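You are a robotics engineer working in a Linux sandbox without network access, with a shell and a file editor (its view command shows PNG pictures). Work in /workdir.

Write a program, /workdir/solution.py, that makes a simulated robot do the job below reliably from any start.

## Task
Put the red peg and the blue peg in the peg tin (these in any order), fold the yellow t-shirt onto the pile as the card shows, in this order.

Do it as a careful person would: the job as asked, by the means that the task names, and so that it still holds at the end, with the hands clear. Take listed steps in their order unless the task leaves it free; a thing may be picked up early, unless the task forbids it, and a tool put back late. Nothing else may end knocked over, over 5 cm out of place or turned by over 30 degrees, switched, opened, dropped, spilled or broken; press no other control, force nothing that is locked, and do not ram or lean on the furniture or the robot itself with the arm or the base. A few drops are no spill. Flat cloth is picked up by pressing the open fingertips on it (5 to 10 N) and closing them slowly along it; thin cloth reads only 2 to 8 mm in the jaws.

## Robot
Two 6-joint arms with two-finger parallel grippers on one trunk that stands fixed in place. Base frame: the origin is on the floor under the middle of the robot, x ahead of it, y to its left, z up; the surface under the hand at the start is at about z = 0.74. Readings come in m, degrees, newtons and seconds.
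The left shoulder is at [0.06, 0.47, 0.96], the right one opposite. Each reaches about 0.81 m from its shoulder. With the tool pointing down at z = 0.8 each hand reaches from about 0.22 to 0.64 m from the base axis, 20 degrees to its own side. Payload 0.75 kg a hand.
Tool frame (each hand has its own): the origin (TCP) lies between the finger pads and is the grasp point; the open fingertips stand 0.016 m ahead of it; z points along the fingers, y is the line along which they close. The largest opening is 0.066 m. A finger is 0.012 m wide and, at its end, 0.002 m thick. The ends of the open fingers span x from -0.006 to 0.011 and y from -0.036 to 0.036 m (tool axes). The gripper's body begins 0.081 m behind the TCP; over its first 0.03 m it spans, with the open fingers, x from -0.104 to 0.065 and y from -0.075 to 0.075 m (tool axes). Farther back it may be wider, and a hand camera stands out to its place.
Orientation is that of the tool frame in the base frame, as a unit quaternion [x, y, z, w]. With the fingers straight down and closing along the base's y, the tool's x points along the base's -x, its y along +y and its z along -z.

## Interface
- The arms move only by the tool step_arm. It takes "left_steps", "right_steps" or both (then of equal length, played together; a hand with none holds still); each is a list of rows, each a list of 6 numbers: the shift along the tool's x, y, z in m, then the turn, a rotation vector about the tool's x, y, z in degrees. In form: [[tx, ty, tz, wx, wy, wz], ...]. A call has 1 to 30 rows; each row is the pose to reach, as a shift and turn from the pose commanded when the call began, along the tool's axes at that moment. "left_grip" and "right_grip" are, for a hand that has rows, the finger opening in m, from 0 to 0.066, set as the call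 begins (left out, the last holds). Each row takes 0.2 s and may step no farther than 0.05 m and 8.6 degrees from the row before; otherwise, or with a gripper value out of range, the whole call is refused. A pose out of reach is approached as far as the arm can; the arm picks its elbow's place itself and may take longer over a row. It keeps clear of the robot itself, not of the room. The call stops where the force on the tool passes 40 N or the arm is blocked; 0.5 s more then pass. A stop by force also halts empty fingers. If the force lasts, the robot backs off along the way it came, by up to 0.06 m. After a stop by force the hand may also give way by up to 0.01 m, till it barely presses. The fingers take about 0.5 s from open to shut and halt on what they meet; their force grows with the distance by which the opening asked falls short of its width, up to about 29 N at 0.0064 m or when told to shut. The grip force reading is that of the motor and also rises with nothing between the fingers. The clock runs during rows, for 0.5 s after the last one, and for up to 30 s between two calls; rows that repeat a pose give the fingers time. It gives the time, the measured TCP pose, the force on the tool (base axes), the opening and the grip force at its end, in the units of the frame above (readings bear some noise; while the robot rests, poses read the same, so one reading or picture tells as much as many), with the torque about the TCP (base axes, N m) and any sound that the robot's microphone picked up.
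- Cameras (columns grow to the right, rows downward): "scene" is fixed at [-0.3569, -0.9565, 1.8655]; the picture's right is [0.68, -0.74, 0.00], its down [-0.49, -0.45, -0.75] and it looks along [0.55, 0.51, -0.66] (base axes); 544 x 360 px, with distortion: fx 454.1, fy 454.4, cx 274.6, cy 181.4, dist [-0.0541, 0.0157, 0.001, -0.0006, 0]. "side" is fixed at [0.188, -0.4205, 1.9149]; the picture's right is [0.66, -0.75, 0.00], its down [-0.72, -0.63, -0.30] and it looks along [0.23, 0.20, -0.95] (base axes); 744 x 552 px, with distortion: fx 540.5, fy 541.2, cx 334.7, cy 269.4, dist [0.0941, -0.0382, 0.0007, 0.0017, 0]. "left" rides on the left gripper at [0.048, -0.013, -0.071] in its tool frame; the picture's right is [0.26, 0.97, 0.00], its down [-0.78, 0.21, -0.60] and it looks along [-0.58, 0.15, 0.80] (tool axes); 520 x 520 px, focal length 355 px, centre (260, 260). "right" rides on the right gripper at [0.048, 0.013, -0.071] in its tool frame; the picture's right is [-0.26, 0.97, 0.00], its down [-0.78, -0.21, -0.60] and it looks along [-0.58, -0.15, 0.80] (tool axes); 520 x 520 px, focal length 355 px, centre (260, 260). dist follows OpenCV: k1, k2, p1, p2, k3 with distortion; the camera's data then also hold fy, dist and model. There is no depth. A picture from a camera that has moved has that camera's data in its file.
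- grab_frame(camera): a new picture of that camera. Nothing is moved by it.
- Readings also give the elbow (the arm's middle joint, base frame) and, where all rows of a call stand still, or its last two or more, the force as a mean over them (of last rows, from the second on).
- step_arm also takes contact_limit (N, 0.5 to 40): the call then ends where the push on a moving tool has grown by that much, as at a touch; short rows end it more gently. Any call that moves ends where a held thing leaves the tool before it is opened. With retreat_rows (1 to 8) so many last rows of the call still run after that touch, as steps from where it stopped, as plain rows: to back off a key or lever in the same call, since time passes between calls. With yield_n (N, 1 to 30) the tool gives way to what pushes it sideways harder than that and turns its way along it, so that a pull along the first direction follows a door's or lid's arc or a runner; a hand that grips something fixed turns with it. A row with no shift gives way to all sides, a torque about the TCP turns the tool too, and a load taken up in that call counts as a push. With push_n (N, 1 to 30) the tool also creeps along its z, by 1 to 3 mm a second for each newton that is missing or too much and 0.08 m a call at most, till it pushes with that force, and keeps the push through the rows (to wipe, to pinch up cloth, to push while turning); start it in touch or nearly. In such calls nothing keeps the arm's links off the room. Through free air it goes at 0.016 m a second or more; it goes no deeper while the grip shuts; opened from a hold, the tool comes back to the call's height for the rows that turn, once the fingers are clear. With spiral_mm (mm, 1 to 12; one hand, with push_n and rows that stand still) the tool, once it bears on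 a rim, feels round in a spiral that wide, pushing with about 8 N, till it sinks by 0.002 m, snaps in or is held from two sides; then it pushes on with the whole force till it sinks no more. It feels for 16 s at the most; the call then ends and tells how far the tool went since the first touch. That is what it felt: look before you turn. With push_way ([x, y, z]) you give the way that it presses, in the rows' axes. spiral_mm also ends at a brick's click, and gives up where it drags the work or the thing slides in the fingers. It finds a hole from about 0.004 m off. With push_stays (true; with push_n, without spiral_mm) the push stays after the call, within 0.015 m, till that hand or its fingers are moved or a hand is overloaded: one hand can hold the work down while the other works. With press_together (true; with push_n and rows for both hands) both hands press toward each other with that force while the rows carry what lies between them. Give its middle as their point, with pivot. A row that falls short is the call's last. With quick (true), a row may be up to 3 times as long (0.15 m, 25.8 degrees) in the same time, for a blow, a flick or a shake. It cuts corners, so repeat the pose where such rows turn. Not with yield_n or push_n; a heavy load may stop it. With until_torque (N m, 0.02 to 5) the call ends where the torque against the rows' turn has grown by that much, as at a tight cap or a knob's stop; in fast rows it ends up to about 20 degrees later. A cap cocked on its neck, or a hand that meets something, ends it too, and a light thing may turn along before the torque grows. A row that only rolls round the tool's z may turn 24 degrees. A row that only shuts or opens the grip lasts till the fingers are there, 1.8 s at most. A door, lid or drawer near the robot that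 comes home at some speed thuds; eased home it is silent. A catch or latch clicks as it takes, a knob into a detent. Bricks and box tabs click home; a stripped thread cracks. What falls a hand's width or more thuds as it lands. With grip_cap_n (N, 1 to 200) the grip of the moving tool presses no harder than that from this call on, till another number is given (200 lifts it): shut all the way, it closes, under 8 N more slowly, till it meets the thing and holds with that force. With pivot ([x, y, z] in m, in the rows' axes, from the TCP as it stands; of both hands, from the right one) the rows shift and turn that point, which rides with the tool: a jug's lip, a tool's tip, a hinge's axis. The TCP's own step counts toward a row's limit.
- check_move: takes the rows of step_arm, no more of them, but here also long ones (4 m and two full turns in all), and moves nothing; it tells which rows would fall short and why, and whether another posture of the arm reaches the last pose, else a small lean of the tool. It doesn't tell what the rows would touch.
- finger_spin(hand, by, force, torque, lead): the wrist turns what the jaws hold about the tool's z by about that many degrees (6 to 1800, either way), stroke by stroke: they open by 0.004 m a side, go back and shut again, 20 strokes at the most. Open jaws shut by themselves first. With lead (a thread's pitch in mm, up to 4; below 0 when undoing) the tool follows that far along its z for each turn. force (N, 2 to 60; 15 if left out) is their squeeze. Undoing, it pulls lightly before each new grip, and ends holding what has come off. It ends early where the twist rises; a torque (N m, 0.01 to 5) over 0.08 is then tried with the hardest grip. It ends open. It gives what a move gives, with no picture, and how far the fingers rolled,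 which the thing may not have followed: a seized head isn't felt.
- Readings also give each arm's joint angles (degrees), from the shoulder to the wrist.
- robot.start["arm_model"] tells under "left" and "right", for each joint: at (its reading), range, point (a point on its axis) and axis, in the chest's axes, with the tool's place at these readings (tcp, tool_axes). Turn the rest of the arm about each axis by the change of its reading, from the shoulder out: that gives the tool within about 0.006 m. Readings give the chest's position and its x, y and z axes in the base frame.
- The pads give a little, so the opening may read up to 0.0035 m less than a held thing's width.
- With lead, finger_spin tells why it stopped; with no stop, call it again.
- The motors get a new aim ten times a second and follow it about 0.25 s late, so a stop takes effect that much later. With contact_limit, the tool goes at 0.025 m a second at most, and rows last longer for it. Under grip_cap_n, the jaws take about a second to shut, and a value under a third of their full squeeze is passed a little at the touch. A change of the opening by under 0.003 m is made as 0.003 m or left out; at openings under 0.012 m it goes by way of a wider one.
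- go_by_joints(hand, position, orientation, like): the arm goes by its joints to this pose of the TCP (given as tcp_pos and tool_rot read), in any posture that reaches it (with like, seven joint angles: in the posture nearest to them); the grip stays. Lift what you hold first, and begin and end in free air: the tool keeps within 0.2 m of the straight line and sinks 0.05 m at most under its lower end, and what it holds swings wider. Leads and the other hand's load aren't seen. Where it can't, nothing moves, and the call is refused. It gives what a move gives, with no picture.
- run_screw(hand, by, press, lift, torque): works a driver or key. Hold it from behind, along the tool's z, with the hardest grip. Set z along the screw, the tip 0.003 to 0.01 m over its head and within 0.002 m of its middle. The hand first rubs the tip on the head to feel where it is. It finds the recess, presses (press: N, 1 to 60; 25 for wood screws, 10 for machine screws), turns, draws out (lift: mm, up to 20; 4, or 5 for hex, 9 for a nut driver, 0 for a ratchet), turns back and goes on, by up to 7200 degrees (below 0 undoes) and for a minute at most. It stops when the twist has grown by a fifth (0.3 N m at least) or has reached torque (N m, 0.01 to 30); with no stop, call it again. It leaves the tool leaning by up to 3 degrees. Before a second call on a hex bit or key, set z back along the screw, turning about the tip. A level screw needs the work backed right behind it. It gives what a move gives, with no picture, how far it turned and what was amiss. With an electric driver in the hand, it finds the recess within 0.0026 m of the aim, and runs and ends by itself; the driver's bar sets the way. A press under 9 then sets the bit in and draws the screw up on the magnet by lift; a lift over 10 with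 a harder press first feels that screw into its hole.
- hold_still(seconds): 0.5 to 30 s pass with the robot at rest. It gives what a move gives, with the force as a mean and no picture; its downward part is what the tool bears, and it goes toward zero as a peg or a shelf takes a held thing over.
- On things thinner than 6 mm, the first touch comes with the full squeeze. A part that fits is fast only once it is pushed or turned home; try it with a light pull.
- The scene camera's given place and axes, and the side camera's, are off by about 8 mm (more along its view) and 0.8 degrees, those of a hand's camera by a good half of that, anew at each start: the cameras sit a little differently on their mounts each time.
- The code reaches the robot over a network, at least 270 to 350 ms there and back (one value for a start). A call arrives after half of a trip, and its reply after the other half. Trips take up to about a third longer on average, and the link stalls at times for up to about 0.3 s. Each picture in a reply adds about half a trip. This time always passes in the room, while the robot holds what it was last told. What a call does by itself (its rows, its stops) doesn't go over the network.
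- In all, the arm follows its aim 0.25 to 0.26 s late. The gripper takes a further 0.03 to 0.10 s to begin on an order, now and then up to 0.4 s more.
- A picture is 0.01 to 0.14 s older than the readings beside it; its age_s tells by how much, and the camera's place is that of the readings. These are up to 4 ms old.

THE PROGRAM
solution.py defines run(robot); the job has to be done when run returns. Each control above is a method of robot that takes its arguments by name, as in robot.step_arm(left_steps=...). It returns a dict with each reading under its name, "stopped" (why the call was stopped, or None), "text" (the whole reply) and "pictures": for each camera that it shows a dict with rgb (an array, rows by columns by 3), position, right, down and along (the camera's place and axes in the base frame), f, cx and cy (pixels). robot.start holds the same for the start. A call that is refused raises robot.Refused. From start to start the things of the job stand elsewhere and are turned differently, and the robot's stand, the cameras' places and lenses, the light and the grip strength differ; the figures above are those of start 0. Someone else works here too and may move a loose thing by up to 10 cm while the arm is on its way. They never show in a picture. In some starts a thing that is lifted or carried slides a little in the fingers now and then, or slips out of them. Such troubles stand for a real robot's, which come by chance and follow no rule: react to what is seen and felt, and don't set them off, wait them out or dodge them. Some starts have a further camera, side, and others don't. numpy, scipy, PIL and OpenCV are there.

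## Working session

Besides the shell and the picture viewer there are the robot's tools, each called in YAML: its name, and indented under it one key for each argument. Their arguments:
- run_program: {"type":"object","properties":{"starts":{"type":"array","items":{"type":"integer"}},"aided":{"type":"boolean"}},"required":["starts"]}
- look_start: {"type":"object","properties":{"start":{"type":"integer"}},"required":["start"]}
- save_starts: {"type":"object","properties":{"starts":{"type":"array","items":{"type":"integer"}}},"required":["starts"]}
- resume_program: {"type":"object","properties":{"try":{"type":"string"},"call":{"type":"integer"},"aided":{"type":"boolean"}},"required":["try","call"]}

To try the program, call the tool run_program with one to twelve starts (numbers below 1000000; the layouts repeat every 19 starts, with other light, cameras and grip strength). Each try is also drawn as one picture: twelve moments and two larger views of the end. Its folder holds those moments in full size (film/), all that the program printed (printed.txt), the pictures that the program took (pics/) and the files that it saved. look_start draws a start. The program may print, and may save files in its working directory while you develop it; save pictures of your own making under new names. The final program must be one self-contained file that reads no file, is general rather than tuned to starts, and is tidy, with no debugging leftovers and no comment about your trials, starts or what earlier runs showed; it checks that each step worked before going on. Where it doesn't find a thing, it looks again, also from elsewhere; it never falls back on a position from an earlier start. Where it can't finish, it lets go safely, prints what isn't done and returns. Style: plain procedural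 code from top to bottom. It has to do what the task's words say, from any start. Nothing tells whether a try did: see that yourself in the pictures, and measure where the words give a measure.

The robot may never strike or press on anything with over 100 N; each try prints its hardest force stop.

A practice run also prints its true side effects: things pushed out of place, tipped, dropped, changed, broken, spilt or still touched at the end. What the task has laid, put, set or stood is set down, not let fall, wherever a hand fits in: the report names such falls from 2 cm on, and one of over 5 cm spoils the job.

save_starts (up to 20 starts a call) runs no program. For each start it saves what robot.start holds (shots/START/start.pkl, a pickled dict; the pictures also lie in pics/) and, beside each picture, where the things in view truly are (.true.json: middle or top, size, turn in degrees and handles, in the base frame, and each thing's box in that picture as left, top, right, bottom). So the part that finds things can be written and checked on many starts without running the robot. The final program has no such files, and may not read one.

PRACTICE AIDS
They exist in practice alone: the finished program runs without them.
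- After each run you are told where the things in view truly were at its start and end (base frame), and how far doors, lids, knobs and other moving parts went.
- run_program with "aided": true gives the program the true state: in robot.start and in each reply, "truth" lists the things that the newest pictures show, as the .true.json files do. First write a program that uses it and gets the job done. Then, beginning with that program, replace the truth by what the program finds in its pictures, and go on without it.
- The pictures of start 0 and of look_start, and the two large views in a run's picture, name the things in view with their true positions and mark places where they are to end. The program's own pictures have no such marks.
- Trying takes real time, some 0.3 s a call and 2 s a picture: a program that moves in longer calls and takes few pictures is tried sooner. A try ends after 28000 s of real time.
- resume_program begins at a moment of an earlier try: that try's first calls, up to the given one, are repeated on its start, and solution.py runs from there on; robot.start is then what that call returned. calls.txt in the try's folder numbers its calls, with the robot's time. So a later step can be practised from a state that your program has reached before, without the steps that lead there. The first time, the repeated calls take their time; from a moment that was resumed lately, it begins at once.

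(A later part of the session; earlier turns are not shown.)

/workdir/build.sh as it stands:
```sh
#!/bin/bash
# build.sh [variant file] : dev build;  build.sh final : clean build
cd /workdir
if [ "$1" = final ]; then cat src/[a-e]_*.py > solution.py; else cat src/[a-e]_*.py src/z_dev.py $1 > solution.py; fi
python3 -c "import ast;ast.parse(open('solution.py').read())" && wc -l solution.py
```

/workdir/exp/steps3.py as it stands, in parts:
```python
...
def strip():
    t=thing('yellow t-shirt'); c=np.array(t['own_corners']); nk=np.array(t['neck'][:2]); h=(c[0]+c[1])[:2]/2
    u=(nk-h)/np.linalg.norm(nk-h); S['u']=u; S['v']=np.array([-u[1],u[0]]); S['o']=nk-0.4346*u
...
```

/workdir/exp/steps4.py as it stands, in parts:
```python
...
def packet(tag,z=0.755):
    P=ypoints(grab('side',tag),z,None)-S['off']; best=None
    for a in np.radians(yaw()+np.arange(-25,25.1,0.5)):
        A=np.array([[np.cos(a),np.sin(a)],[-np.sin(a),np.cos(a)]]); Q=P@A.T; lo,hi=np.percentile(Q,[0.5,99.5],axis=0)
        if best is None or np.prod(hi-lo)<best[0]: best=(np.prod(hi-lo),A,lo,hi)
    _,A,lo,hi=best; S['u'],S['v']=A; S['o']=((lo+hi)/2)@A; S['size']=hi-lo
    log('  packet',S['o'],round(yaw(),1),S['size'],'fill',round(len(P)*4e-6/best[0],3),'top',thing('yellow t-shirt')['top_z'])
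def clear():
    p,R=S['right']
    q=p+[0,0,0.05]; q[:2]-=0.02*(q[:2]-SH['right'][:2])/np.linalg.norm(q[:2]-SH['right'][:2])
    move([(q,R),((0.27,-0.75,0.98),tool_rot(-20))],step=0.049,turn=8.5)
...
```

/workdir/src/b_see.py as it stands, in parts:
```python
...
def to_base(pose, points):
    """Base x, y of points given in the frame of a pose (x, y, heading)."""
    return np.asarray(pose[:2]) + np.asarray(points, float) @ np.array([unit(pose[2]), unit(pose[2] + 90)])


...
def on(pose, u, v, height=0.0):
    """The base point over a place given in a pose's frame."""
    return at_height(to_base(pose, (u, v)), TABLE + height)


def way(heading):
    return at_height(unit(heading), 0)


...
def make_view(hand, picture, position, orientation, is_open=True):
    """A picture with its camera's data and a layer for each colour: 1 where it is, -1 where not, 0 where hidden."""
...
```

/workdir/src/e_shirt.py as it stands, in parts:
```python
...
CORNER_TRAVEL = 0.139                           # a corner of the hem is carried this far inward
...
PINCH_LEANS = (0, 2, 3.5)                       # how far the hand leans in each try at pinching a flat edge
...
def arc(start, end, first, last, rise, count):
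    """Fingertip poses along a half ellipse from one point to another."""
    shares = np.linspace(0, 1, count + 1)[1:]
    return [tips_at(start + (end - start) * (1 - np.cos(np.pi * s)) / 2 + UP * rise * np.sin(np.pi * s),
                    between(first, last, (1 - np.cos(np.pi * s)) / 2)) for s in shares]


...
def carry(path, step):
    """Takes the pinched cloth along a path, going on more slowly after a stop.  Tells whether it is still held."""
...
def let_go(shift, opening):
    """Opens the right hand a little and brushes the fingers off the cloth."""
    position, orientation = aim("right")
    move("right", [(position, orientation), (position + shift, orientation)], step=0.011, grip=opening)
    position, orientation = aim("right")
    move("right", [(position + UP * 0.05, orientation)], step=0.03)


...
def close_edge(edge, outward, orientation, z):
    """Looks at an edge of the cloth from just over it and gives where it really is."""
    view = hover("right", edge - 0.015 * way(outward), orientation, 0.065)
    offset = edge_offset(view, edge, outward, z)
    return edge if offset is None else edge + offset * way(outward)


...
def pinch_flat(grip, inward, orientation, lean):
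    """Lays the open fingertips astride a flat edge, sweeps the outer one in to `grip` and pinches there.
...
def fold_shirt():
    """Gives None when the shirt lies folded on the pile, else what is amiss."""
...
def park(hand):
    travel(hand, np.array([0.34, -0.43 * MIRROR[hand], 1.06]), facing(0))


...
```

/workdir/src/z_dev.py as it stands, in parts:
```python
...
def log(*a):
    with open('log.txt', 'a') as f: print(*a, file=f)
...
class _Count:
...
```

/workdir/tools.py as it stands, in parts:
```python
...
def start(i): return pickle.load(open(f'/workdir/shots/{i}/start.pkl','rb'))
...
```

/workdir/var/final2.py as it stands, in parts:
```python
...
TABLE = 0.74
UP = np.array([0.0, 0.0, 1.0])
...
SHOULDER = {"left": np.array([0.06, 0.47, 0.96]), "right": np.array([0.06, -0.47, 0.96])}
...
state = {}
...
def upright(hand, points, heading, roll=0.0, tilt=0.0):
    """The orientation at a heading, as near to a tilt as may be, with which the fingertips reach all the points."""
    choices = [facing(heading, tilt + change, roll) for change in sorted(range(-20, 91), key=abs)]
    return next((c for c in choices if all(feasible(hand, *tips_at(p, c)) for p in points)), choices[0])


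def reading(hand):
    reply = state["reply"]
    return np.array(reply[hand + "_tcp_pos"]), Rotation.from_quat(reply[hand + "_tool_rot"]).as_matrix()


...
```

View /workdir/v/a.png

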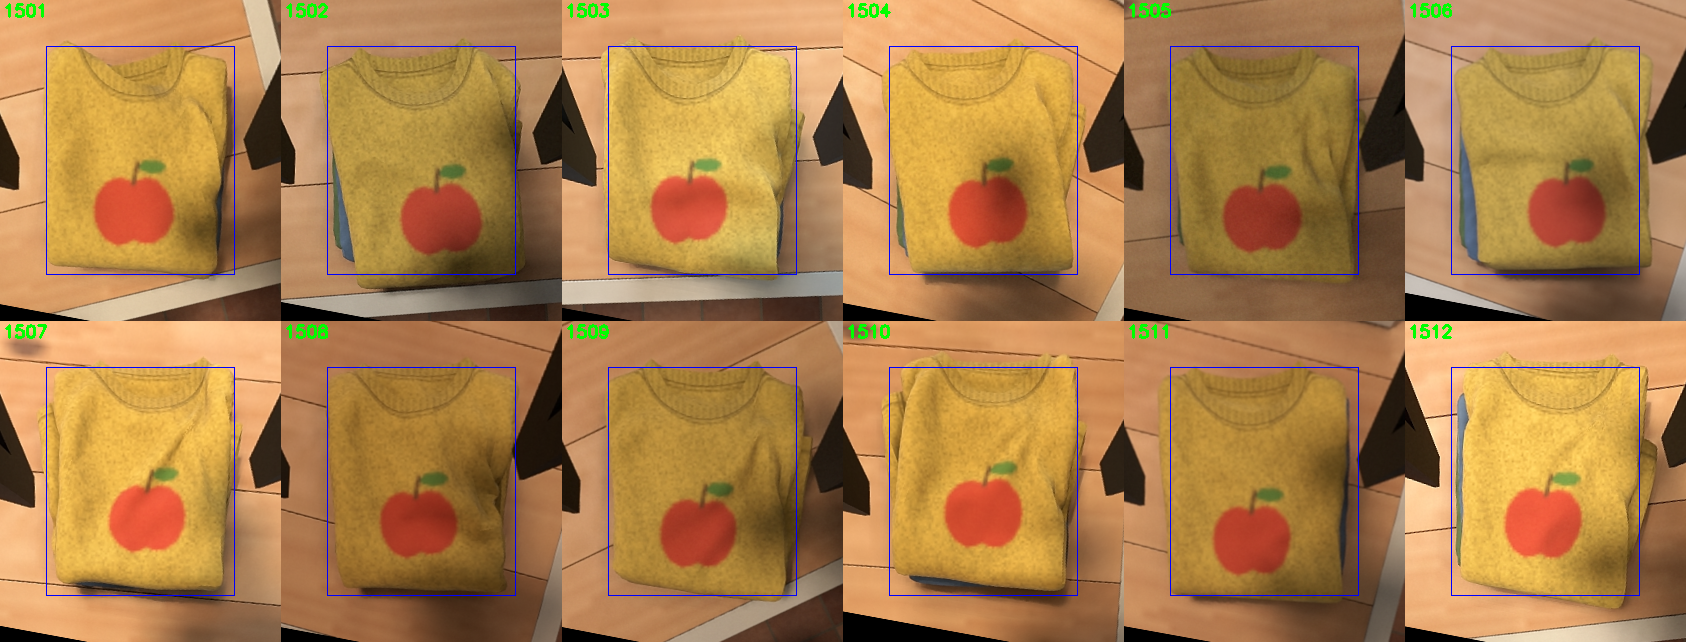

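```bash
cd /workdir; ls var; cat ba.py sp.py rp.py
```

```text
common.py
count1241
count1308
count1366
e_shirt_063fix.py
e_shirt_064.py
e_shirt_066.py
e_shirt_068.py
final1.py
final2.py
fix.py
fix2.py
fix3.py
fix4.py
good27.py
good52.py
pin1.py
resume.py
so1.py
so2.py
so3.py
so4.py
tr.py
tug.py
turn.py
v1.py
v10.py
v11.py
v12.py
v2.py
v3.py
v4.py
v5.py
v6.py
v7.py
v8.py
v9.py
import sys,glob,cv2,numpy as np
ims=[]
for d in sorted(glob.glob(f'runs/{sys.argv[1]}*')):
    fs=sorted(glob.glob(d+'/o*final.png'))
    if not fs: continue
    im=np.hstack([cv2.imread(f)[25:-25,20:-20] for f in (fs[0],fs[-1])]).copy(); cv2.putText(im,d[-4:],(3,16),0,0.55,(0,255,0),2); ims.append(im)
while len(ims)%3: ims.append(ims[0]*0)
cv2.imwrite('v/a.png',np.vstack([np.hstack(ims[i:i+3]) for i in range(0,len(ims),3)]))
# sp.py RUN... : right edge profile of the laid shirt, in the pile's frame (first look)
import sys
from rp import *
for a in sys.argv[1:]:
  for d in sorted(glob.glob(f'runs/{a}*')):
    T=open(d+'/log.txt').read(); L=T.split('\n'); l=[l for l in L if 'measure_cloth' in l and '0.7940' in l]
    if not l: continue
    l=l[0]; n=int(re.search(r'#(\d+)',l).group(1)); p=np.array([float(x) for x in re.search(r'\[(.*?)\]',l).group(1).split()])
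    state.clear()
    for f in sorted(glob.glob(d+'/v*.pkl')):
        if pickle.load(open(f,'rb'))[0]=='right' and int(f[-7:-4])<n and (int(f[-7:-4])<6 or int(f[-7:-4])>n-60): vw(d,int(f[-7:-4]))
    r=measure_cloth(vw(d,n),PILE_TOP+0.012,p); q=to_own(p,r[2])
    us=np.arange(-0.09,0.101,0.015)
    def ext(s): return np.array([(s*q[np.abs(q[:,0]-u)<0.003,1]).max(initial=0)*1000 for u in us]).round().astype(int)
    R=ext(-1); Lf=ext(1)
    print(d[5:8],d[-4:],'R',' '.join(f'{x:3d}' for x in R),'| L',Lf[1],Lf[6],Lf[11],'| step',R[7:11].max()-R[11])
# replay helper: views from a run folder
import glob,re,pickle,json,numpy as np,cv2
from tools import sheet,save,loadpic
exec(''.join(open(f).read() for f in sorted(glob.glob('/workdir/src/[a-e]_*.py'))))
np.set_printoptions(precision=3,suppress=True,linewidth=170)
def vw(d,n):
    h,pic,rd,e,*o=pickle.load(open(f'{d}/v{n:03d}.pkl','rb')); state[h+'_error']=e; return make_view(h,pic,*rd,*o)
def top(view,pose,reach,z,step=0.001,outl=(),layer=None):
    pts,own=plane(pose,reach,step); im=sample(view,'rgb',pts,z).copy()
    if layer:
        m=(sample(view,layer,pts,z)>0).astype(np.uint8); cs,_=cv2.findContours(m,cv2.RETR_LIST,cv2.CHAIN_APPROX_NONE); cv2.drawContours(im,cs,-1,(255,0,255),1)
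    for o,c in outl:
        q=(to_own(np.array(pose),o)-own[0,0])/step; cv2.polylines(im,[np.round(q[:,::-1]*16).astype(np.int32)],True,c,1,cv2.LINE_AA,shift=4)
    return np.ascontiguousarray(im[::-1,::-1])
```

```bash
cd /workdir; cat var/so4.py; python3 sp.py 066 070 069; cat wp.py; cat ks.py
```

```text
_so = smooth_on
def shoulder_step(packet, size, cloth, pile):
    points = to_own(pile, cloth)
    u = to_own(pile, packet)[0] + size[0] / 2 - 0.032
    shoulder = -points[np.abs(points[:, 0] - u) < 0.005, 1].min()
    hem = -points[(points[:, 0] > 0) & (points[:, 0] < u), 1].min()
    return u, shoulder, hem
def draw_shoulder(pile, u, shoulder, pull):
    edge, inward = on(pile, u, -shoulder, PILE_TOP - TABLE + 0.001), way(pile[2] + 90)
    choices = [leaning(facing(pile[2], tilt), bearing(inward), 7) for tilt in sorted(range(-20, 45), key=abs)]
    first = next((c for c in choices if feasible("right", *tips_at(edge, c))), choices[0])
    seen = close_edge(edge, pile[2] - 90, first, PILE_TOP + 0.015) + inward * max(shoulder - 0.08, 0)
    pinch_edge(seen, inward, first, *PINCH)
    log('SHGAP', gap('right'))
    start = reading("right")[0]
    end = start - inward * pull
    move("right", [(start + UP * 0.02, first), (end + UP * 0.02, first), (end + UP * 0.008, first)], step=0.01)
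    let_go(UP * 0.012 - 0.03 * inward, 0.035)
def smooth_on(pile):
    _so(pile)
    found = measure_on_pile(pile)
    u, shoulder, hem = shoulder_step(*found, pile)
    log('STEP', round(u, 3), round(shoulder, 3), round(hem, 3))
    if hem - shoulder > 0.006 and shoulder < 0.089:
        draw_shoulder(pile, u, shoulder, max(hem - shoulder, 0.01))
        log('STEP', *np.round(shoulder_step(*measure_on_pile(pile), pile), 3))
def plan_tug(*a): return None
_pe = pinch_edge
def pinch_edge(edge, inward, orientation, follow, stages):
    return _pe(edge, inward, orientation, 0.7 if follow == 0.45 and K < 1430 else follow, stages)
def run(robot):
    global PINCH, LAYING_OFFSET
    robot = _Count(robot)
    state.clear(); state.update(robot=robot, reply=robot.start)
    for hand in SHOULDER:
        state[hand] = reading(hand)
        make_view(hand, robot.start["pictures"][hand], *reading(hand))
    A = K in (1404, 1406, 1410, 1415, 1452, 1468)
    PINCH = (0.6, (0.042, 0.03, 0.02)) if A else (0.8, (0.052, 0.037, 0.022))
    LAYING_OFFSET = np.array([0.002, 0.003 if K < 1430 else 0.013])
    log('VAR', 'A' if A else 'B')
    park('left')
    print(A, fold_shirt())
066 1426 R  89  88  89  88  87  88  88  89  94  99 100 101  89 | L 74 80 92 | step -1
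066 1428 R  73  75  74  76  76  78  82  86  89  89  83  79  78 | L 90 95 98 | step 10
066 1430 R  76  78  79  80  80  79  82  85  85  85  85  85  85 | L 90 94 98 | step 0
066 1431 R  92  91  91  88  90  91  95  94  98  99  96  98  97 | L 72 78 89 | step 1
066 1433 R  98  99  98  97  99 103 106 102 102 106 101 102  98 | L 64 73 88 | step 4
066 1434 R  83  84  85  87  90  93  94  95 100 101  84  83  82 | L 85 94 102 | step 18
066 1435 R  83  85  87  91  94  98  84  79  82  87  93  99 104 | L 93 90 91 | step -6
066 1438 R  76  75  77  78  81  82  85  88  91  96  84  85  85 | L 89 94 99 | step 11
066 1439 R  71  72  75  77  80  83  86  84  85  90  83  81  80 | L 93 96 98 | step 9
066 1440 R  67  68  68  65  65  68  73  76  79  82  81  77  73 | L 93 96 100 | step 5
066 1442 R  90  92  94  96  98  89  85  83  88  94 100 106 110 | L 82 83 85 | step -6
066 1443 R  89  88  89  92  97 100 100  93  90  93 100  98  99 | L 71 82 97 | step 2
070 1463 R  68  73  76  82  87  93  97  97  96  71  71  71  71 | L 103 96 103 | step 26
070 1464 R  76  72  73  76  79  82  82  87  88  91  74  70  67 | L 84 91 98 | step 21
070 1465 R  72  73  73  82  87  91  96 101 105  82  80  75  72 | L 91 92 87 | step 30
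070 1467 R  85  87  91  93  97  99 101 105 107 105  91  93  91 | L 75 85 93 | step 14
070 1469 R  81  82  82  83  84  85  91  92  95  98  89  89  88 | L 77 86 96 | step 9
070 1470 R  67  69  69  71  70  73  78  78  83  85  87  86  82 | L 90 93 92 | step 1
070 1471 R  68  71  75  79  83  90  93  99 100  99  87  87  87 | L 92 89 87 | step 13
070 1474 R  94  92  94  96  99 101 103 101 103 106  92  90  88 | L 86 87 92 | step 16
070 1479 R  74  75  81  84  87  91  92  93  99 100  78  81  80 | L 87 96 103 | step 19
070 1480 R  79  80  79  79  82  85  87  91  93  95  88  89  92 | L 90 95 94 | step 6
070 1487 R  85  90  87  85  85  86  87  88  84  87  93  92  91 | L 86 87 97 | step 1
070 1491 R  65  68  70  73  74  77  78  81  84  85  80  65  64 | L 113 112 106 | step 20
069 1403 R  81  82  83  83  84  85  86  85  90  92  93  94  89 | L 84 86 90 | step -1
069 1404 R  78  79  86  94 102 107 107 108 112 105  93  90  88 | L 92 93 95 | step 22
069 1406 R  78  77  77  78  80  79  84  85  87  87  85  81  81 | L 98 92 105 | step 6
069 1407 R  93  92  91  90  93  96  94  89  92  97  90  91  90 | L 76 74 98 | step 6
069 1408 R  74  75  76  82  83  85  88  92  95  96  84  83  85 | L 89 92 97 | step 13
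069 1410 R  80  80  80  84  87  91  91  90  94 100 102 104  98 | L 84 85 76 | step -2
069 1412 R  72  71  75  76  78  81  85  88  89  93  80  78  77 | L 95 97 98 | step 15
069 1415 R  62  61  62  65  68  73  76  79  82  81  72  73  72 | L 107 100 115 | step 9
069 1434 R  80  79  80  77  74  77  78  79  81  84  77  76  75 | L 90 100 109 | step 8
069 1452 R  65  69  73  78  83  87  92  96  97  88  79  81  82 | L 106 103 98 | step 16
069 1455 R  82  84  87  90  92  93  95  99 101 100  86  86  86 | L 98 105 109 | step 15
069 1468 R  74  73  77  80  83  86  87  90  92  94  77  77  79 | L 110 107 107 | step 17
# wp.py RUN... : width profile of the strips (left/right half widths at shoulder, armpit, middle, hem)
import sys
from rp import *
out={}
for a in sys.argv[1:]:
  for d in sorted(glob.glob(f'runs/{a}*')):
    fs=sorted(glob.glob(d+'/o*strip.png'))
    if not fs: continue
    T=open(d+'/log.txt').read(); L=T.split('\n'); l=[l for l in L if 'measure_cloth' in l and '0.7460' in l][0]
    n=int(re.search(r'#(\d+)',l).group(1)); p=np.array([float(x) for x in re.search(r'\[(.*?)\]',l).group(1).split()])
    state.clear()
    for f in sorted(glob.glob(d+'/v*.pkl')):
        if pickle.load(open(f,'rb'))[0]=='right' and int(f[-7:-4])<n and (int(f[-7:-4])<6 or int(f[-7:-4])>n-60): vw(d,int(f[-7:-4]))
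    r=measure_cloth(vw(d,n),TABLE+0.006,p); q=to_own(r[0],r[2]); top_=r[1][0]/2
    def w(a,b):
        m=(q[:,0]<top_-a)&(q[:,0]>top_-b); bins=np.round(q[m,0]/0.004).astype(int); v=q[m,1]
        return np.array([(v[bins==k].max(),-v[bins==k].min()) for k in np.unique(bins) if (bins==k).sum()>20])
    sh=w(0,0.06).max(0); wa=np.median(w(0.11,0.16),0); mi=np.median(w(0.19,0.25),0); he=np.median(w(0.37,0.41),0)
    var=re.search('VAR (.*)',T); var=var.group(1) if var else ''
    row=np.array([*sh,*wa,*mi,*he])*1000; out.setdefault(var,[]).append(row)
    print(d[5:],var,'shoulder',row[:2].round(),'waist',row[2:4].round(),'mid',row[4:6].round(),'hem',row[6:].round())
for k,v in out.items(): print(k,np.mean(v,0).round(),np.std(v,0).round())
# ks.py MOD lay:variant ... : fresh start numbers
import sys,glob
used={int(d.split('start')[-1]) for d in glob.glob('runs/*_start*')}; m=int(sys.argv[1]); out=[]
for a in sys.argv[2:]:
    l,n=map(int,a.split(':')); k=next(k for k in range(912,99999) if k%19==l and k//19%m==n and k not in used); used.add(k); out.append(k)
print(out)
```

```bash
cd /workdir; cat > var/so5.py <<'E'
import inspect
_src = open('/workdir/src/e_shirt.py').read() if False else None
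def fold_corner(shirt, side):
    inward = way(shirt[2] - 90 * side)
    edge = on(shirt, 0.035, 0.167 * side)
    first = upright("right", [edge + UP * z + inward * d for z in (-0.01, 0.06) for d in (0, 0.03)], shirt[2])
    for lean in PINCH_LEANS:
        grip = close_edge(edge, shirt[2] + 90 * side, first, TABLE + 0.002) + 0.025 * inward
        if pinch_flat(grip, inward, first, lean):
            end = grip + (CORNER_TRAVEL + (EXTRA if side > 0 else 0)) * inward + UP * 0.015
            held = carry(arc(grip + UP * 0.006, end, first, upright("right", [end + 0.03 * inward], shirt[2]), 0.03, 6), 0.02)
            let_go(0.03 * inward + UP * 0.004, 0.02)
            if held:
                return True
    return False
_fhu = fold_hem_up
def fold_hem_up(strip, length):
    return _fhu(np.array([*to_base(strip, (0, -EXTRA / 8)), strip[2]]), length)
def plan_tug(*a): return None
def cover_hem(*a): return False
def run(robot):
    global EXTRA
    robot = _Count(robot)
    state.clear(); state.update(robot=robot, reply=robot.start)
    for hand in SHOULDER:
        state[hand] = reading(hand)
        make_view(hand, robot.start["pictures"][hand], *reading(hand))
    A = K in (1463, 1465, 1471, 1479, 1404, 1455)
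    EXTRA = 0.014 if A else 0.026
    log('VAR', 'A' if A else 'B')
    park('left')
    print(A, fold_shirt())
E
sed -i '1,2d' var/so5.py; ./build.sh var/so5.py
```

```text
1273 solution.py
```

run_program:
  starts: [1463,1464,1465,1467,1471,1474,1479,1491,1404,1452,1455,1468]
  aided: true

```text
start 1463: the program ran to its end; ended at 254 s after 151 calls; force stops 0; side effects: none; picture: runs/072_start1463/film.png
truly, at the start (base frame, m): red peg middle [0.324, 0.203, 0.748], turned -159.0 degrees; wash tin top [0.395, 0.07, 0.744], turned -90.0 degrees; blue peg middle [0.28, 0.014, 0.748], turned 105.0 degrees; yellow t-shirt middle [0.431, -0.28, 0.742], its own corners (two of the hem, then the upper outer ends) [[0.209, -0.458, 0.742], [0.191, -0.126, 0.742], [0.533, -0.022, 0.743], [0.559, -0.526, 0.743]], the middle of its top edge [0.634, -0.269, 0.742], 100% lying open; peg tin middle [0.395, 0.07, 0.757], turned -90.0 degrees
truly, at the end (base frame, m): red peg middle [0.324, 0.203, 0.748], turned -159.0 degrees; wash tin top [0.395, 0.07, 0.744], turned -90.0 degrees; blue peg middle [0.28, 0.014, 0.748], turned 105.0 degrees; yellow t-shirt middle [0.332, -0.698, 0.795], its own corners (two of the hem, then the upper outer ends) [[0.404, -0.721, 0.79], [0.4, -0.722, 0.794], [0.401, -0.651, 0.789], [0.379, -0.747, 0.796]], the middle of its top edge [0.452, -0.722, 0.783], 28% lying open; folded blue t-shirt middle [0.344, -0.709, 0.771], turned -105.0 degrees; folded green t-shirt middle [0.354, -0.709, 0.75], turned -108.0 degrees
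True None

start 1464: the program ran to its end; ended at 243 s after 150 calls; force stops 0; side effects: none; picture: runs/072_start1464/film.png
truly, at the start (base frame, m): red peg middle [0.322, 0.294, 0.748], turned -81.0 degrees; wash tin top [0.445, 0.22, 0.744], turned -90.0 degrees; blue peg middle [0.41, 0.106, 0.748], turned 21.0 degrees; yellow t-shirt middle [0.481, -0.129, 0.742], its own corners (two of the hem, then the upper outer ends) [[0.259, -0.308, 0.742], [0.241, 0.025, 0.742], [0.583, 0.129, 0.743], [0.609, -0.376, 0.743]], the middle of its top edge [0.684, -0.119, 0.742], 100% lying open; peg tin middle [0.445, 0.22, 0.757], turned -90.0 degrees
truly, at the end (base frame, m): red peg middle [0.322, 0.294, 0.748], turned -81.0 degrees; wash tin top [0.445, 0.22, 0.744], turned -90.0 degrees; blue peg middle [0.41, 0.106, 0.748], turned 21.0 degrees; yellow t-shirt middle [0.374, -0.515, 0.797], its own corners (two of the hem, then the upper outer ends) [[0.436, -0.546, 0.79], [0.447, -0.505, 0.798], [0.423, -0.482, 0.79], [0.423, -0.564, 0.799]], the middle of its top edge [0.491, -0.504, 0.783], 25% lying open; folded blue t-shirt middle [0.393, -0.514, 0.771], turned -94.0 degrees; folded green t-shirt middle [0.403, -0.515, 0.75], turned -97.0 degrees; peg tin middle [0.445, 0.22, 0.757], turned -90.0 degrees
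False None

start 1465: the program ran to its end; ended at 239 s after 143 calls; force stops 0; side effects: none; picture: runs/072_start1465/film.png
truly, at the start (base frame, m): red peg middle [0.291, 0.068, 0.748], turned -33.0 degrees; wash tin top [0.445, 0.12, 0.744], turned -90.0 degrees; blue peg middle [0.454, 0.281, 0.748], turned 5.0 degrees; yellow t-shirt middle [0.481, -0.23, 0.742], its own corners (two of the hem, then the upper outer ends) [[0.259, -0.408, 0.742], [0.241, -0.076, 0.742], [0.583, 0.028, 0.743], [0.609, -0.476, 0.743]], the middle of its top edge [0.684, -0.219, 0.742], 100% lying open; peg tin middle [0.445, 0.12, 0.757], turned -90.0 degrees
truly, at the end (base frame, m): red peg middle [0.291, 0.068, 0.748], turned -33.0 degrees; wash tin top [0.445, 0.12, 0.744], turned -90.0 degrees; blue peg middle [0.454, 0.281, 0.748], turned 5.0 degrees; yellow t-shirt middle [0.372, -0.63, 0.796], its own corners (two of the hem, then the upper outer ends) [[0.462, -0.567, 0.786], [0.446, -0.634, 0.789], [0.438, -0.579, 0.791], [0.418, -0.694, 0.81]], the middle of its top edge [0.461, -0.64, 0.784], 25% lying open; folded blue t-shirt middle [0.379, -0.637, 0.771], turned -93.0 degrees; folded green t-shirt middle [0.389, -0.637, 0.75], turned -96.0 degrees; peg tin middle [0.445, 0.12, 0.757], turned -90.0 degrees
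True None

start 1467: the program ran to its end; ended at 234 s after 141 calls; force stops 0; side effects: none; picture: runs/072_start1467/film.png
truly, at the start (base frame, m): red peg middle [0.369, 0.033, 0.748], turned -163.0 degrees; wash tin top [0.418, 0.176, 0.744], turned -157.0 degrees; blue peg middle [0.268, 0.247, 0.748], turned 170.0 degrees; yellow t-shirt middle [0.481, -0.23, 0.742], its own corners (two of the hem, then the upper outer ends) [[0.259, -0.408, 0.742], [0.241, -0.076, 0.742], [0.583, 0.028, 0.743], [0.609, -0.476, 0.743]], the middle of its top edge [0.684, -0.219, 0.742], 100% lying open; peg tin middle [0.418, 0.176, 0.757], turned -157.0 degrees
truly, at the end (base frame, m): red peg middle [0.369, 0.033, 0.748], turned -163.0 degrees; wash tin top [0.418, 0.176, 0.744], turned -157.0 degrees; blue peg middle [0.268, 0.247, 0.748], turned 170.0 degrees; yellow t-shirt middle [0.439, -0.631, 0.796], its own corners (two of the hem, then the upper outer ends) [[0.504, -0.652, 0.789], [0.519, -0.65, 0.791], [0.505, -0.591, 0.791], [0.477, -0.697, 0.798]], the middle of its top edge [0.556, -0.644, 0.783], 26% lying open; folded blue t-shirt middle [0.448, -0.641, 0.771], turned -98.0 degrees; folded green t-shirt middle [0.458, -0.644, 0.75], turned -101.0 degrees; peg tin middle [0.418, 0.176, 0.757], turned -157.0 degrees
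False None

start 1471: the program ran to its end; ended at 244 s after 151 calls; force stops 0; side effects: none; picture: runs/072_start1471/film.png
truly, at the start (base frame, m): red peg middle [0.464, 0.157, 0.748], turned 82.0 degrees; wash tin top [0.352, 0.241, 0.744], turned -9.0 degrees; blue peg middle [0.302, 0.011, 0.748], turned -4.0 degrees; yellow t-shirt middle [0.481, -0.23, 0.742], its own corners (two of the hem, then the upper outer ends) [[0.259, -0.408, 0.742], [0.241, -0.076, 0.742], [0.583, 0.028, 0.743], [0.609, -0.476, 0.743]], the middle of its top edge [0.684, -0.219, 0.742], 100% lying open; peg tin middle [0.352, 0.241, 0.757], turned -9.0 degrees
truly, at the end (base frame, m): red peg middle [0.464, 0.157, 0.748], turned 82.0 degrees; wash tin top [0.352, 0.241, 0.744], turned -9.0 degrees; blue peg middle [0.302, 0.011, 0.748], turned -4.0 degrees; yellow t-shirt middle [0.39, -0.6, 0.795], its own corners (two of the hem, then the upper outer ends) [[0.455, -0.646, 0.79], [0.458, -0.643, 0.796], [0.466, -0.587, 0.79], [0.406, -0.67, 0.797]], the middle of its top edge [0.495, -0.653, 0.783], 27% lying open; folded blue t-shirt middle [0.397, -0.605, 0.771], turned -116.0 degrees; folded green t-shirt middle [0.406, -0.601, 0.75], turned -119.0 degrees; peg tin middle [0.352, 0.241, 0.757], turned -9.0 degrees
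True None

start 1474: the program ran to its end; ended at 235 s after 141 calls; force stops 1, the hardest at 40 N; side effects: none; picture: runs/072_start1474/film.png
truly, at the start (base frame, m): red peg middle [0.3, 0.028, 0.748], turned 65.0 degrees; wash tin top [0.445, 0.07, 0.744], turned -90.0 degrees; blue peg middle [0.343, 0.161, 0.748], turned 141.0 degrees; yellow t-shirt middle [0.481, -0.28, 0.742], its own corners (two of the hem, then the upper outer ends) [[0.259, -0.458, 0.742], [0.241, -0.126, 0.742], [0.583, -0.022, 0.743], [0.609, -0.526, 0.743]], the middle of its top edge [0.684, -0.269, 0.742], 100% lying open; peg tin middle [0.445, 0.07, 0.757], turned -90.0 degrees
truly, at the end (base frame, m): red peg middle [0.3, 0.028, 0.748], turned 65.0 degrees; wash tin top [0.445, 0.07, 0.744], turned -90.0 degrees; blue peg middle [0.343, 0.161, 0.748], turned 141.0 degrees; yellow t-shirt middle [0.403, -0.679, 0.797], its own corners (two of the hem, then the upper outer ends) [[0.473, -0.705, 0.79], [0.475, -0.682, 0.795], [0.477, -0.659, 0.795], [0.443, -0.735, 0.799]], the middle of its top edge [0.52, -0.679, 0.783], 27% lying open; folded blue t-shirt middle [0.414, -0.679, 0.771], turned -98.0 degrees; folded green t-shirt middle [0.424, -0.683, 0.75], turned -101.0 degrees; folding card middle [0.776, -0.61, 0.873], turned -88.0 degrees
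False None

start 1479: the program ran to its end; ended at 231 s after 142 calls; force stops 0; side effects: none; picture: runs/072_start1479/film.png
truly, at the start (base frame, m): red peg middle [0.377, 0.029, 0.748], turned 54.0 degrees; wash tin top [0.346, 0.244, 0.744], turned -176.0 degrees; blue peg middle [0.294, 0.116, 0.748], turned 57.0 degrees; yellow t-shirt middle [0.481, -0.229, 0.742], its own corners (two of the hem, then the upper outer ends) [[0.259, -0.408, 0.742], [0.241, -0.075, 0.742], [0.583, 0.029, 0.743], [0.609, -0.476, 0.743]], the middle of its top edge [0.684, -0.219, 0.742], 100% lying open; peg tin middle [0.346, 0.244, 0.757], turned -176.0 degrees
truly, at the end (base frame, m): red peg middle [0.377, 0.029, 0.748], turned 54.0 degrees; wash tin top [0.346, 0.244, 0.744], turned -176.0 degrees; blue peg middle [0.294, 0.116, 0.748], turned 57.0 degrees; yellow t-shirt middle [0.46, -0.62, 0.797], its own corners (two of the hem, then the upper outer ends) [[0.537, -0.575, 0.788], [0.513, -0.6, 0.79], [0.514, -0.565, 0.798], [0.514, -0.678, 0.802]], the middle of its top edge [0.554, -0.611, 0.783], 25% lying open; folded blue t-shirt middle [0.475, -0.638, 0.771], turned -91.0 degrees; folded green t-shirt middle [0.484, -0.632, 0.75], turned -96.0 degrees; peg tin middle [0.346, 0.244, 0.757], turned -176.0 degrees
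True None

start 1491: the program ran to its end; ended at 216 s after 130 calls; force stops 0; side effects: none; picture: runs/072_start1491/film.png
truly, at the start (base frame, m): red peg middle [0.388, 0.013, 0.748], turned 99.0 degrees; wash tin top [0.495, 0.02, 0.744], turned -90.0 degrees; blue peg middle [0.402, 0.18, 0.748], turned -90.0 degrees; yellow t-shirt middle [0.531, -0.33, 0.742], its own corners (two of the hem, then the upper outer ends) [[0.309, -0.508, 0.742], [0.291, -0.176, 0.742], [0.633, -0.072, 0.743], [0.659, -0.576, 0.743]], the middle of its top edge [0.734, -0.319, 0.742], 100% lying open; peg tin middle [0.495, 0.02, 0.757], turned -90.0 degrees
truly, at the end (base frame, m): red peg middle [0.388, 0.013, 0.748], turned 99.0 degrees; wash tin top [0.495, 0.02, 0.744], turned -90.0 degrees; blue peg middle [0.402, 0.18, 0.748], turned -90.0 degrees; yellow t-shirt middle [0.515, -0.738, 0.795], its own corners (two of the hem, then the upper outer ends) [[0.609, -0.682, 0.788], [0.588, -0.737, 0.791], [0.57, -0.686, 0.792], [0.575, -0.775, 0.797]], the middle of its top edge [0.631, -0.725, 0.783], 27% lying open; folded blue t-shirt middle [0.523, -0.752, 0.771], turned -87.0 degrees; folded green t-shirt middle [0.535, -0.746, 0.75], turned -90.0 degrees
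False None

start 1404: the program ran to its end; ended at 222 s after 133 calls; force stops 0; side effects: none; picture: runs/072_start1404/film.png
truly, at the start (base frame, m): red peg middle [0.328, 0.06, 0.748], turned -82.0 degrees; wash tin top [0.495, 0.12, 0.744], turned -90.0 degrees; blue peg middle [0.392, 0.129, 0.748], turned 123.0 degrees; yellow t-shirt middle [0.531, -0.23, 0.742], its own corners (two of the hem, then the upper outer ends) [[0.309, -0.408, 0.742], [0.291, -0.076, 0.742], [0.633, 0.028, 0.743], [0.659, -0.476, 0.743]], the middle of its top edge [0.734, -0.219, 0.742], 100% lying open; peg tin middle [0.495, 0.12, 0.757], turned -90.0 degrees
truly, at the end (base frame, m): red peg middle [0.328, 0.06, 0.748], turned -82.0 degrees; wash tin top [0.495, 0.12, 0.744], turned -90.0 degrees; blue peg middle [0.392, 0.129, 0.748], turned 123.0 degrees; yellow t-shirt middle [0.445, -0.596, 0.795], its own corners (two of the hem, then the upper outer ends) [[0.528, -0.646, 0.798], [0.54, -0.604, 0.797], [0.478, -0.533, 0.782], [0.504, -0.525, 0.784]], the middle of its top edge [0.548, -0.561, 0.784], 27% lying open; folded blue t-shirt middle [0.455, -0.606, 0.771], turned -76.0 degrees; folded green t-shirt middle [0.465, -0.594, 0.75], turned -78.0 degrees
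True the folded t-shirt does not lie square on the pile

start 1452: the program ran to its end; ended at 240 s after 141 calls; force stops 0; side effects: none; picture: runs/072_start1452/film.png
truly, at the start (base frame, m): red peg middle [0.464, 0.157, 0.748], turned 82.0 degrees; wash tin top [0.352, 0.241, 0.744], turned -9.0 degrees; blue peg middle [0.302, 0.011, 0.748], turned -4.0 degrees; yellow t-shirt middle [0.481, -0.23, 0.742], its own corners (two of the hem, then the upper outer ends) [[0.259, -0.408, 0.742], [0.241, -0.076, 0.742], [0.583, 0.028, 0.743], [0.609, -0.476, 0.743]], the middle of its top edge [0.684, -0.219, 0.742], 100% lying open; peg tin middle [0.352, 0.241, 0.757], turned -9.0 degrees
truly, at the end (base frame, m): red peg middle [0.464, 0.157, 0.748], turned 82.0 degrees; wash tin top [0.352, 0.241, 0.744], turned -9.0 degrees; blue peg middle [0.302, 0.011, 0.748], turned -4.0 degrees; yellow t-shirt middle [0.38, -0.609, 0.797], its own corners (two of the hem, then the upper outer ends) [[0.433, -0.675, 0.79], [0.461, -0.635, 0.803], [0.437, -0.596, 0.786], [0.406, -0.668, 0.803]], the middle of its top edge [0.496, -0.643, 0.784], 27% lying open; folded blue t-shirt middle [0.397, -0.605, 0.771], turned -116.0 degrees; folded green t-shirt middle [0.406, -0.601, 0.75], turned -119.0 degrees; peg tin middle [0.352, 0.241, 0.757], turned -9.0 degrees
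False None

start 1455: the program ran to its end; ended at 242 s after 141 calls; force stops 0; side effects: none; picture: runs/072_start1455/film.png
truly, at the start (base frame, m): red peg middle [0.3, 0.028, 0.748], turned 65.0 degrees; wash tin top [0.445, 0.07, 0.744], turned -90.0 degrees; blue peg middle [0.343, 0.161, 0.748], turned 141.0 degrees; yellow t-shirt middle [0.481, -0.28, 0.742], its own corners (two of the hem, then the upper outer ends) [[0.259, -0.458, 0.742], [0.241, -0.126, 0.742], [0.583, -0.022, 0.743], [0.609, -0.526, 0.743]], the middle of its top edge [0.684, -0.269, 0.742], 100% lying open; peg tin middle [0.445, 0.07, 0.757], turned -90.0 degrees
truly, at the end (base frame, m): red peg middle [0.3, 0.028, 0.748], turned 65.0 degrees; wash tin top [0.445, 0.07, 0.744], turned -90.0 degrees; blue peg middle [0.343, 0.161, 0.748], turned 141.0 degrees; yellow t-shirt middle [0.4, -0.682, 0.795], its own corners (two of the hem, then the upper outer ends) [[0.47, -0.721, 0.79], [0.475, -0.707, 0.795], [0.466, -0.651, 0.788], [0.448, -0.734, 0.807]], the middle of its top edge [0.52, -0.674, 0.783], 28% lying open; folded blue t-shirt middle [0.414, -0.679, 0.771], turned -98.0 degrees; folded green t-shirt middle [0.424, -0.683, 0.75], turned -101.0 degrees; folding card middle [0.776, -0.61, 0.873], turned -88.0 degrees
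True None

start 1468: the program ran to its end; ended at 254 s after 146 calls; force stops 0; side effects: none; picture: runs/072_start1468/film.png
truly, at the start (base frame, m): red peg middle [0.276, 0.146, 0.748], turned -151.0 degrees; wash tin top [0.395, 0.02, 0.744], turned -90.0 degrees; blue peg middle [0.255, -0.077, 0.748], turned 26.0 degrees; yellow t-shirt middle [0.431, -0.33, 0.742], its own corners (two of the hem, then the upper outer ends) [[0.209, -0.508, 0.742], [0.191, -0.176, 0.742], [0.533, -0.072, 0.743], [0.559, -0.576, 0.743]], the middle of its top edge [0.634, -0.319, 0.742], 100% lying open; peg tin middle [0.395, 0.02, 0.757], turned -90.0 degrees; folded blue t-shirt middle [0.367, -0.737, 0.771], turned -72.0 degrees; folded green t-shirt middle [0.376, -0.726, 0.75], turned -75.0 degrees; folding card middle [0.789, -0.509, 0.873], turned -85.0 degrees
truly, at the end (base frame, m): red peg middle [0.276, 0.146, 0.748], turned -151.0 degrees; wash tin top [0.395, 0.02, 0.744], turned -90.0 degrees; blue peg middle [0.255, -0.077, 0.748], turned 26.0 degrees; yellow t-shirt middle [0.363, -0.728, 0.798], its own corners (two of the hem, then the upper outer ends) [[0.438, -0.708, 0.783], [0.448, -0.69, 0.794], [0.399, -0.669, 0.806], [0.412, -0.78, 0.801]], the middle of its top edge [0.464, -0.705, 0.783], 24% lying open; folded blue t-shirt middle [0.367, -0.737, 0.771], turned -72.0 degrees; folded green t-shirt middle [0.376, -0.726, 0.75], turned -75.0 degrees
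False None
```

```bash
cd /workdir; ./build.sh final; python3 sp.py 072; python3 - <<'E'
import glob,cv2,numpy as np
ims=[]
for d in sorted(glob.glob('runs/072*')):
    a=sorted(glob.glob(d+'/o*packet.png'))[-1]; b=sorted(glob.glob(d+'/o*final.png'))[0]
    im=np.hstack([cv2.imread(f)[25:-25,20:-20] for f in (a,b)]).copy(); v='A' if 'VAR A' in open(d+'/log.txt').read() else 'B'; cv2.putText(im,d[-4:]+v,(3,16),0,0.55,(0,255,0),2); ims.append(im)
cv2.imwrite('v/a.png',np.vstack([np.hstack(ims[i:i+3]) for i in range(0,len(ims),3)]))
E
```

```text
1167 solution.py
072 1404 R  51  59  69  80  88  96 100 104 110 111 103  81  83 | L 107 110 102 | step 30
072 1452 R  84  84  85  88  89  92  96  99 102 102 101  96  94 | L 71 80 93 | step 6
072 1455 R  86  86  86  88  92  91  95  97  99  98  88  82  80 | L 78 91 102 | step 17
072 1463 R  72  72  74  76  79  84  88  91  92  93  77  78  76 | L 93 97 99 | step 15
072 1464 R  82  81  79  80  79  78  80  81  82  83  81  82  65 | L 84 87 99 | step 1
072 1465 R  76  75  75  76  75  83  84  84  87  86  84  85  72 | L 89 90 97 | step 2
072 1467 R  64  64  66  70  72  76  78  83  87  87  77  78  78 | L 91 93 96 | step 9
072 1468 R  61  64  66  69  72  76  80  81  86  86  87  90  85 | L 100 97 88 | step -3
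072 1471 R  69  70  70  75  77  81  83  90  93  95  95  97  92 | L 88 90 94 | step -2
072 1474 R  80  80  78  82  82  83  84  87  89  91  91  92  92 | L 80 91 96 | step -1
072 1479 R  77  76  77  74  72  73  74  71  73  72  71  66  62 | L 89 98 102 | step 7
072 1491 R  60  63  66  69  72  75  80  83  86  90  72  76  74 | L 100 106 105 | step 14
```

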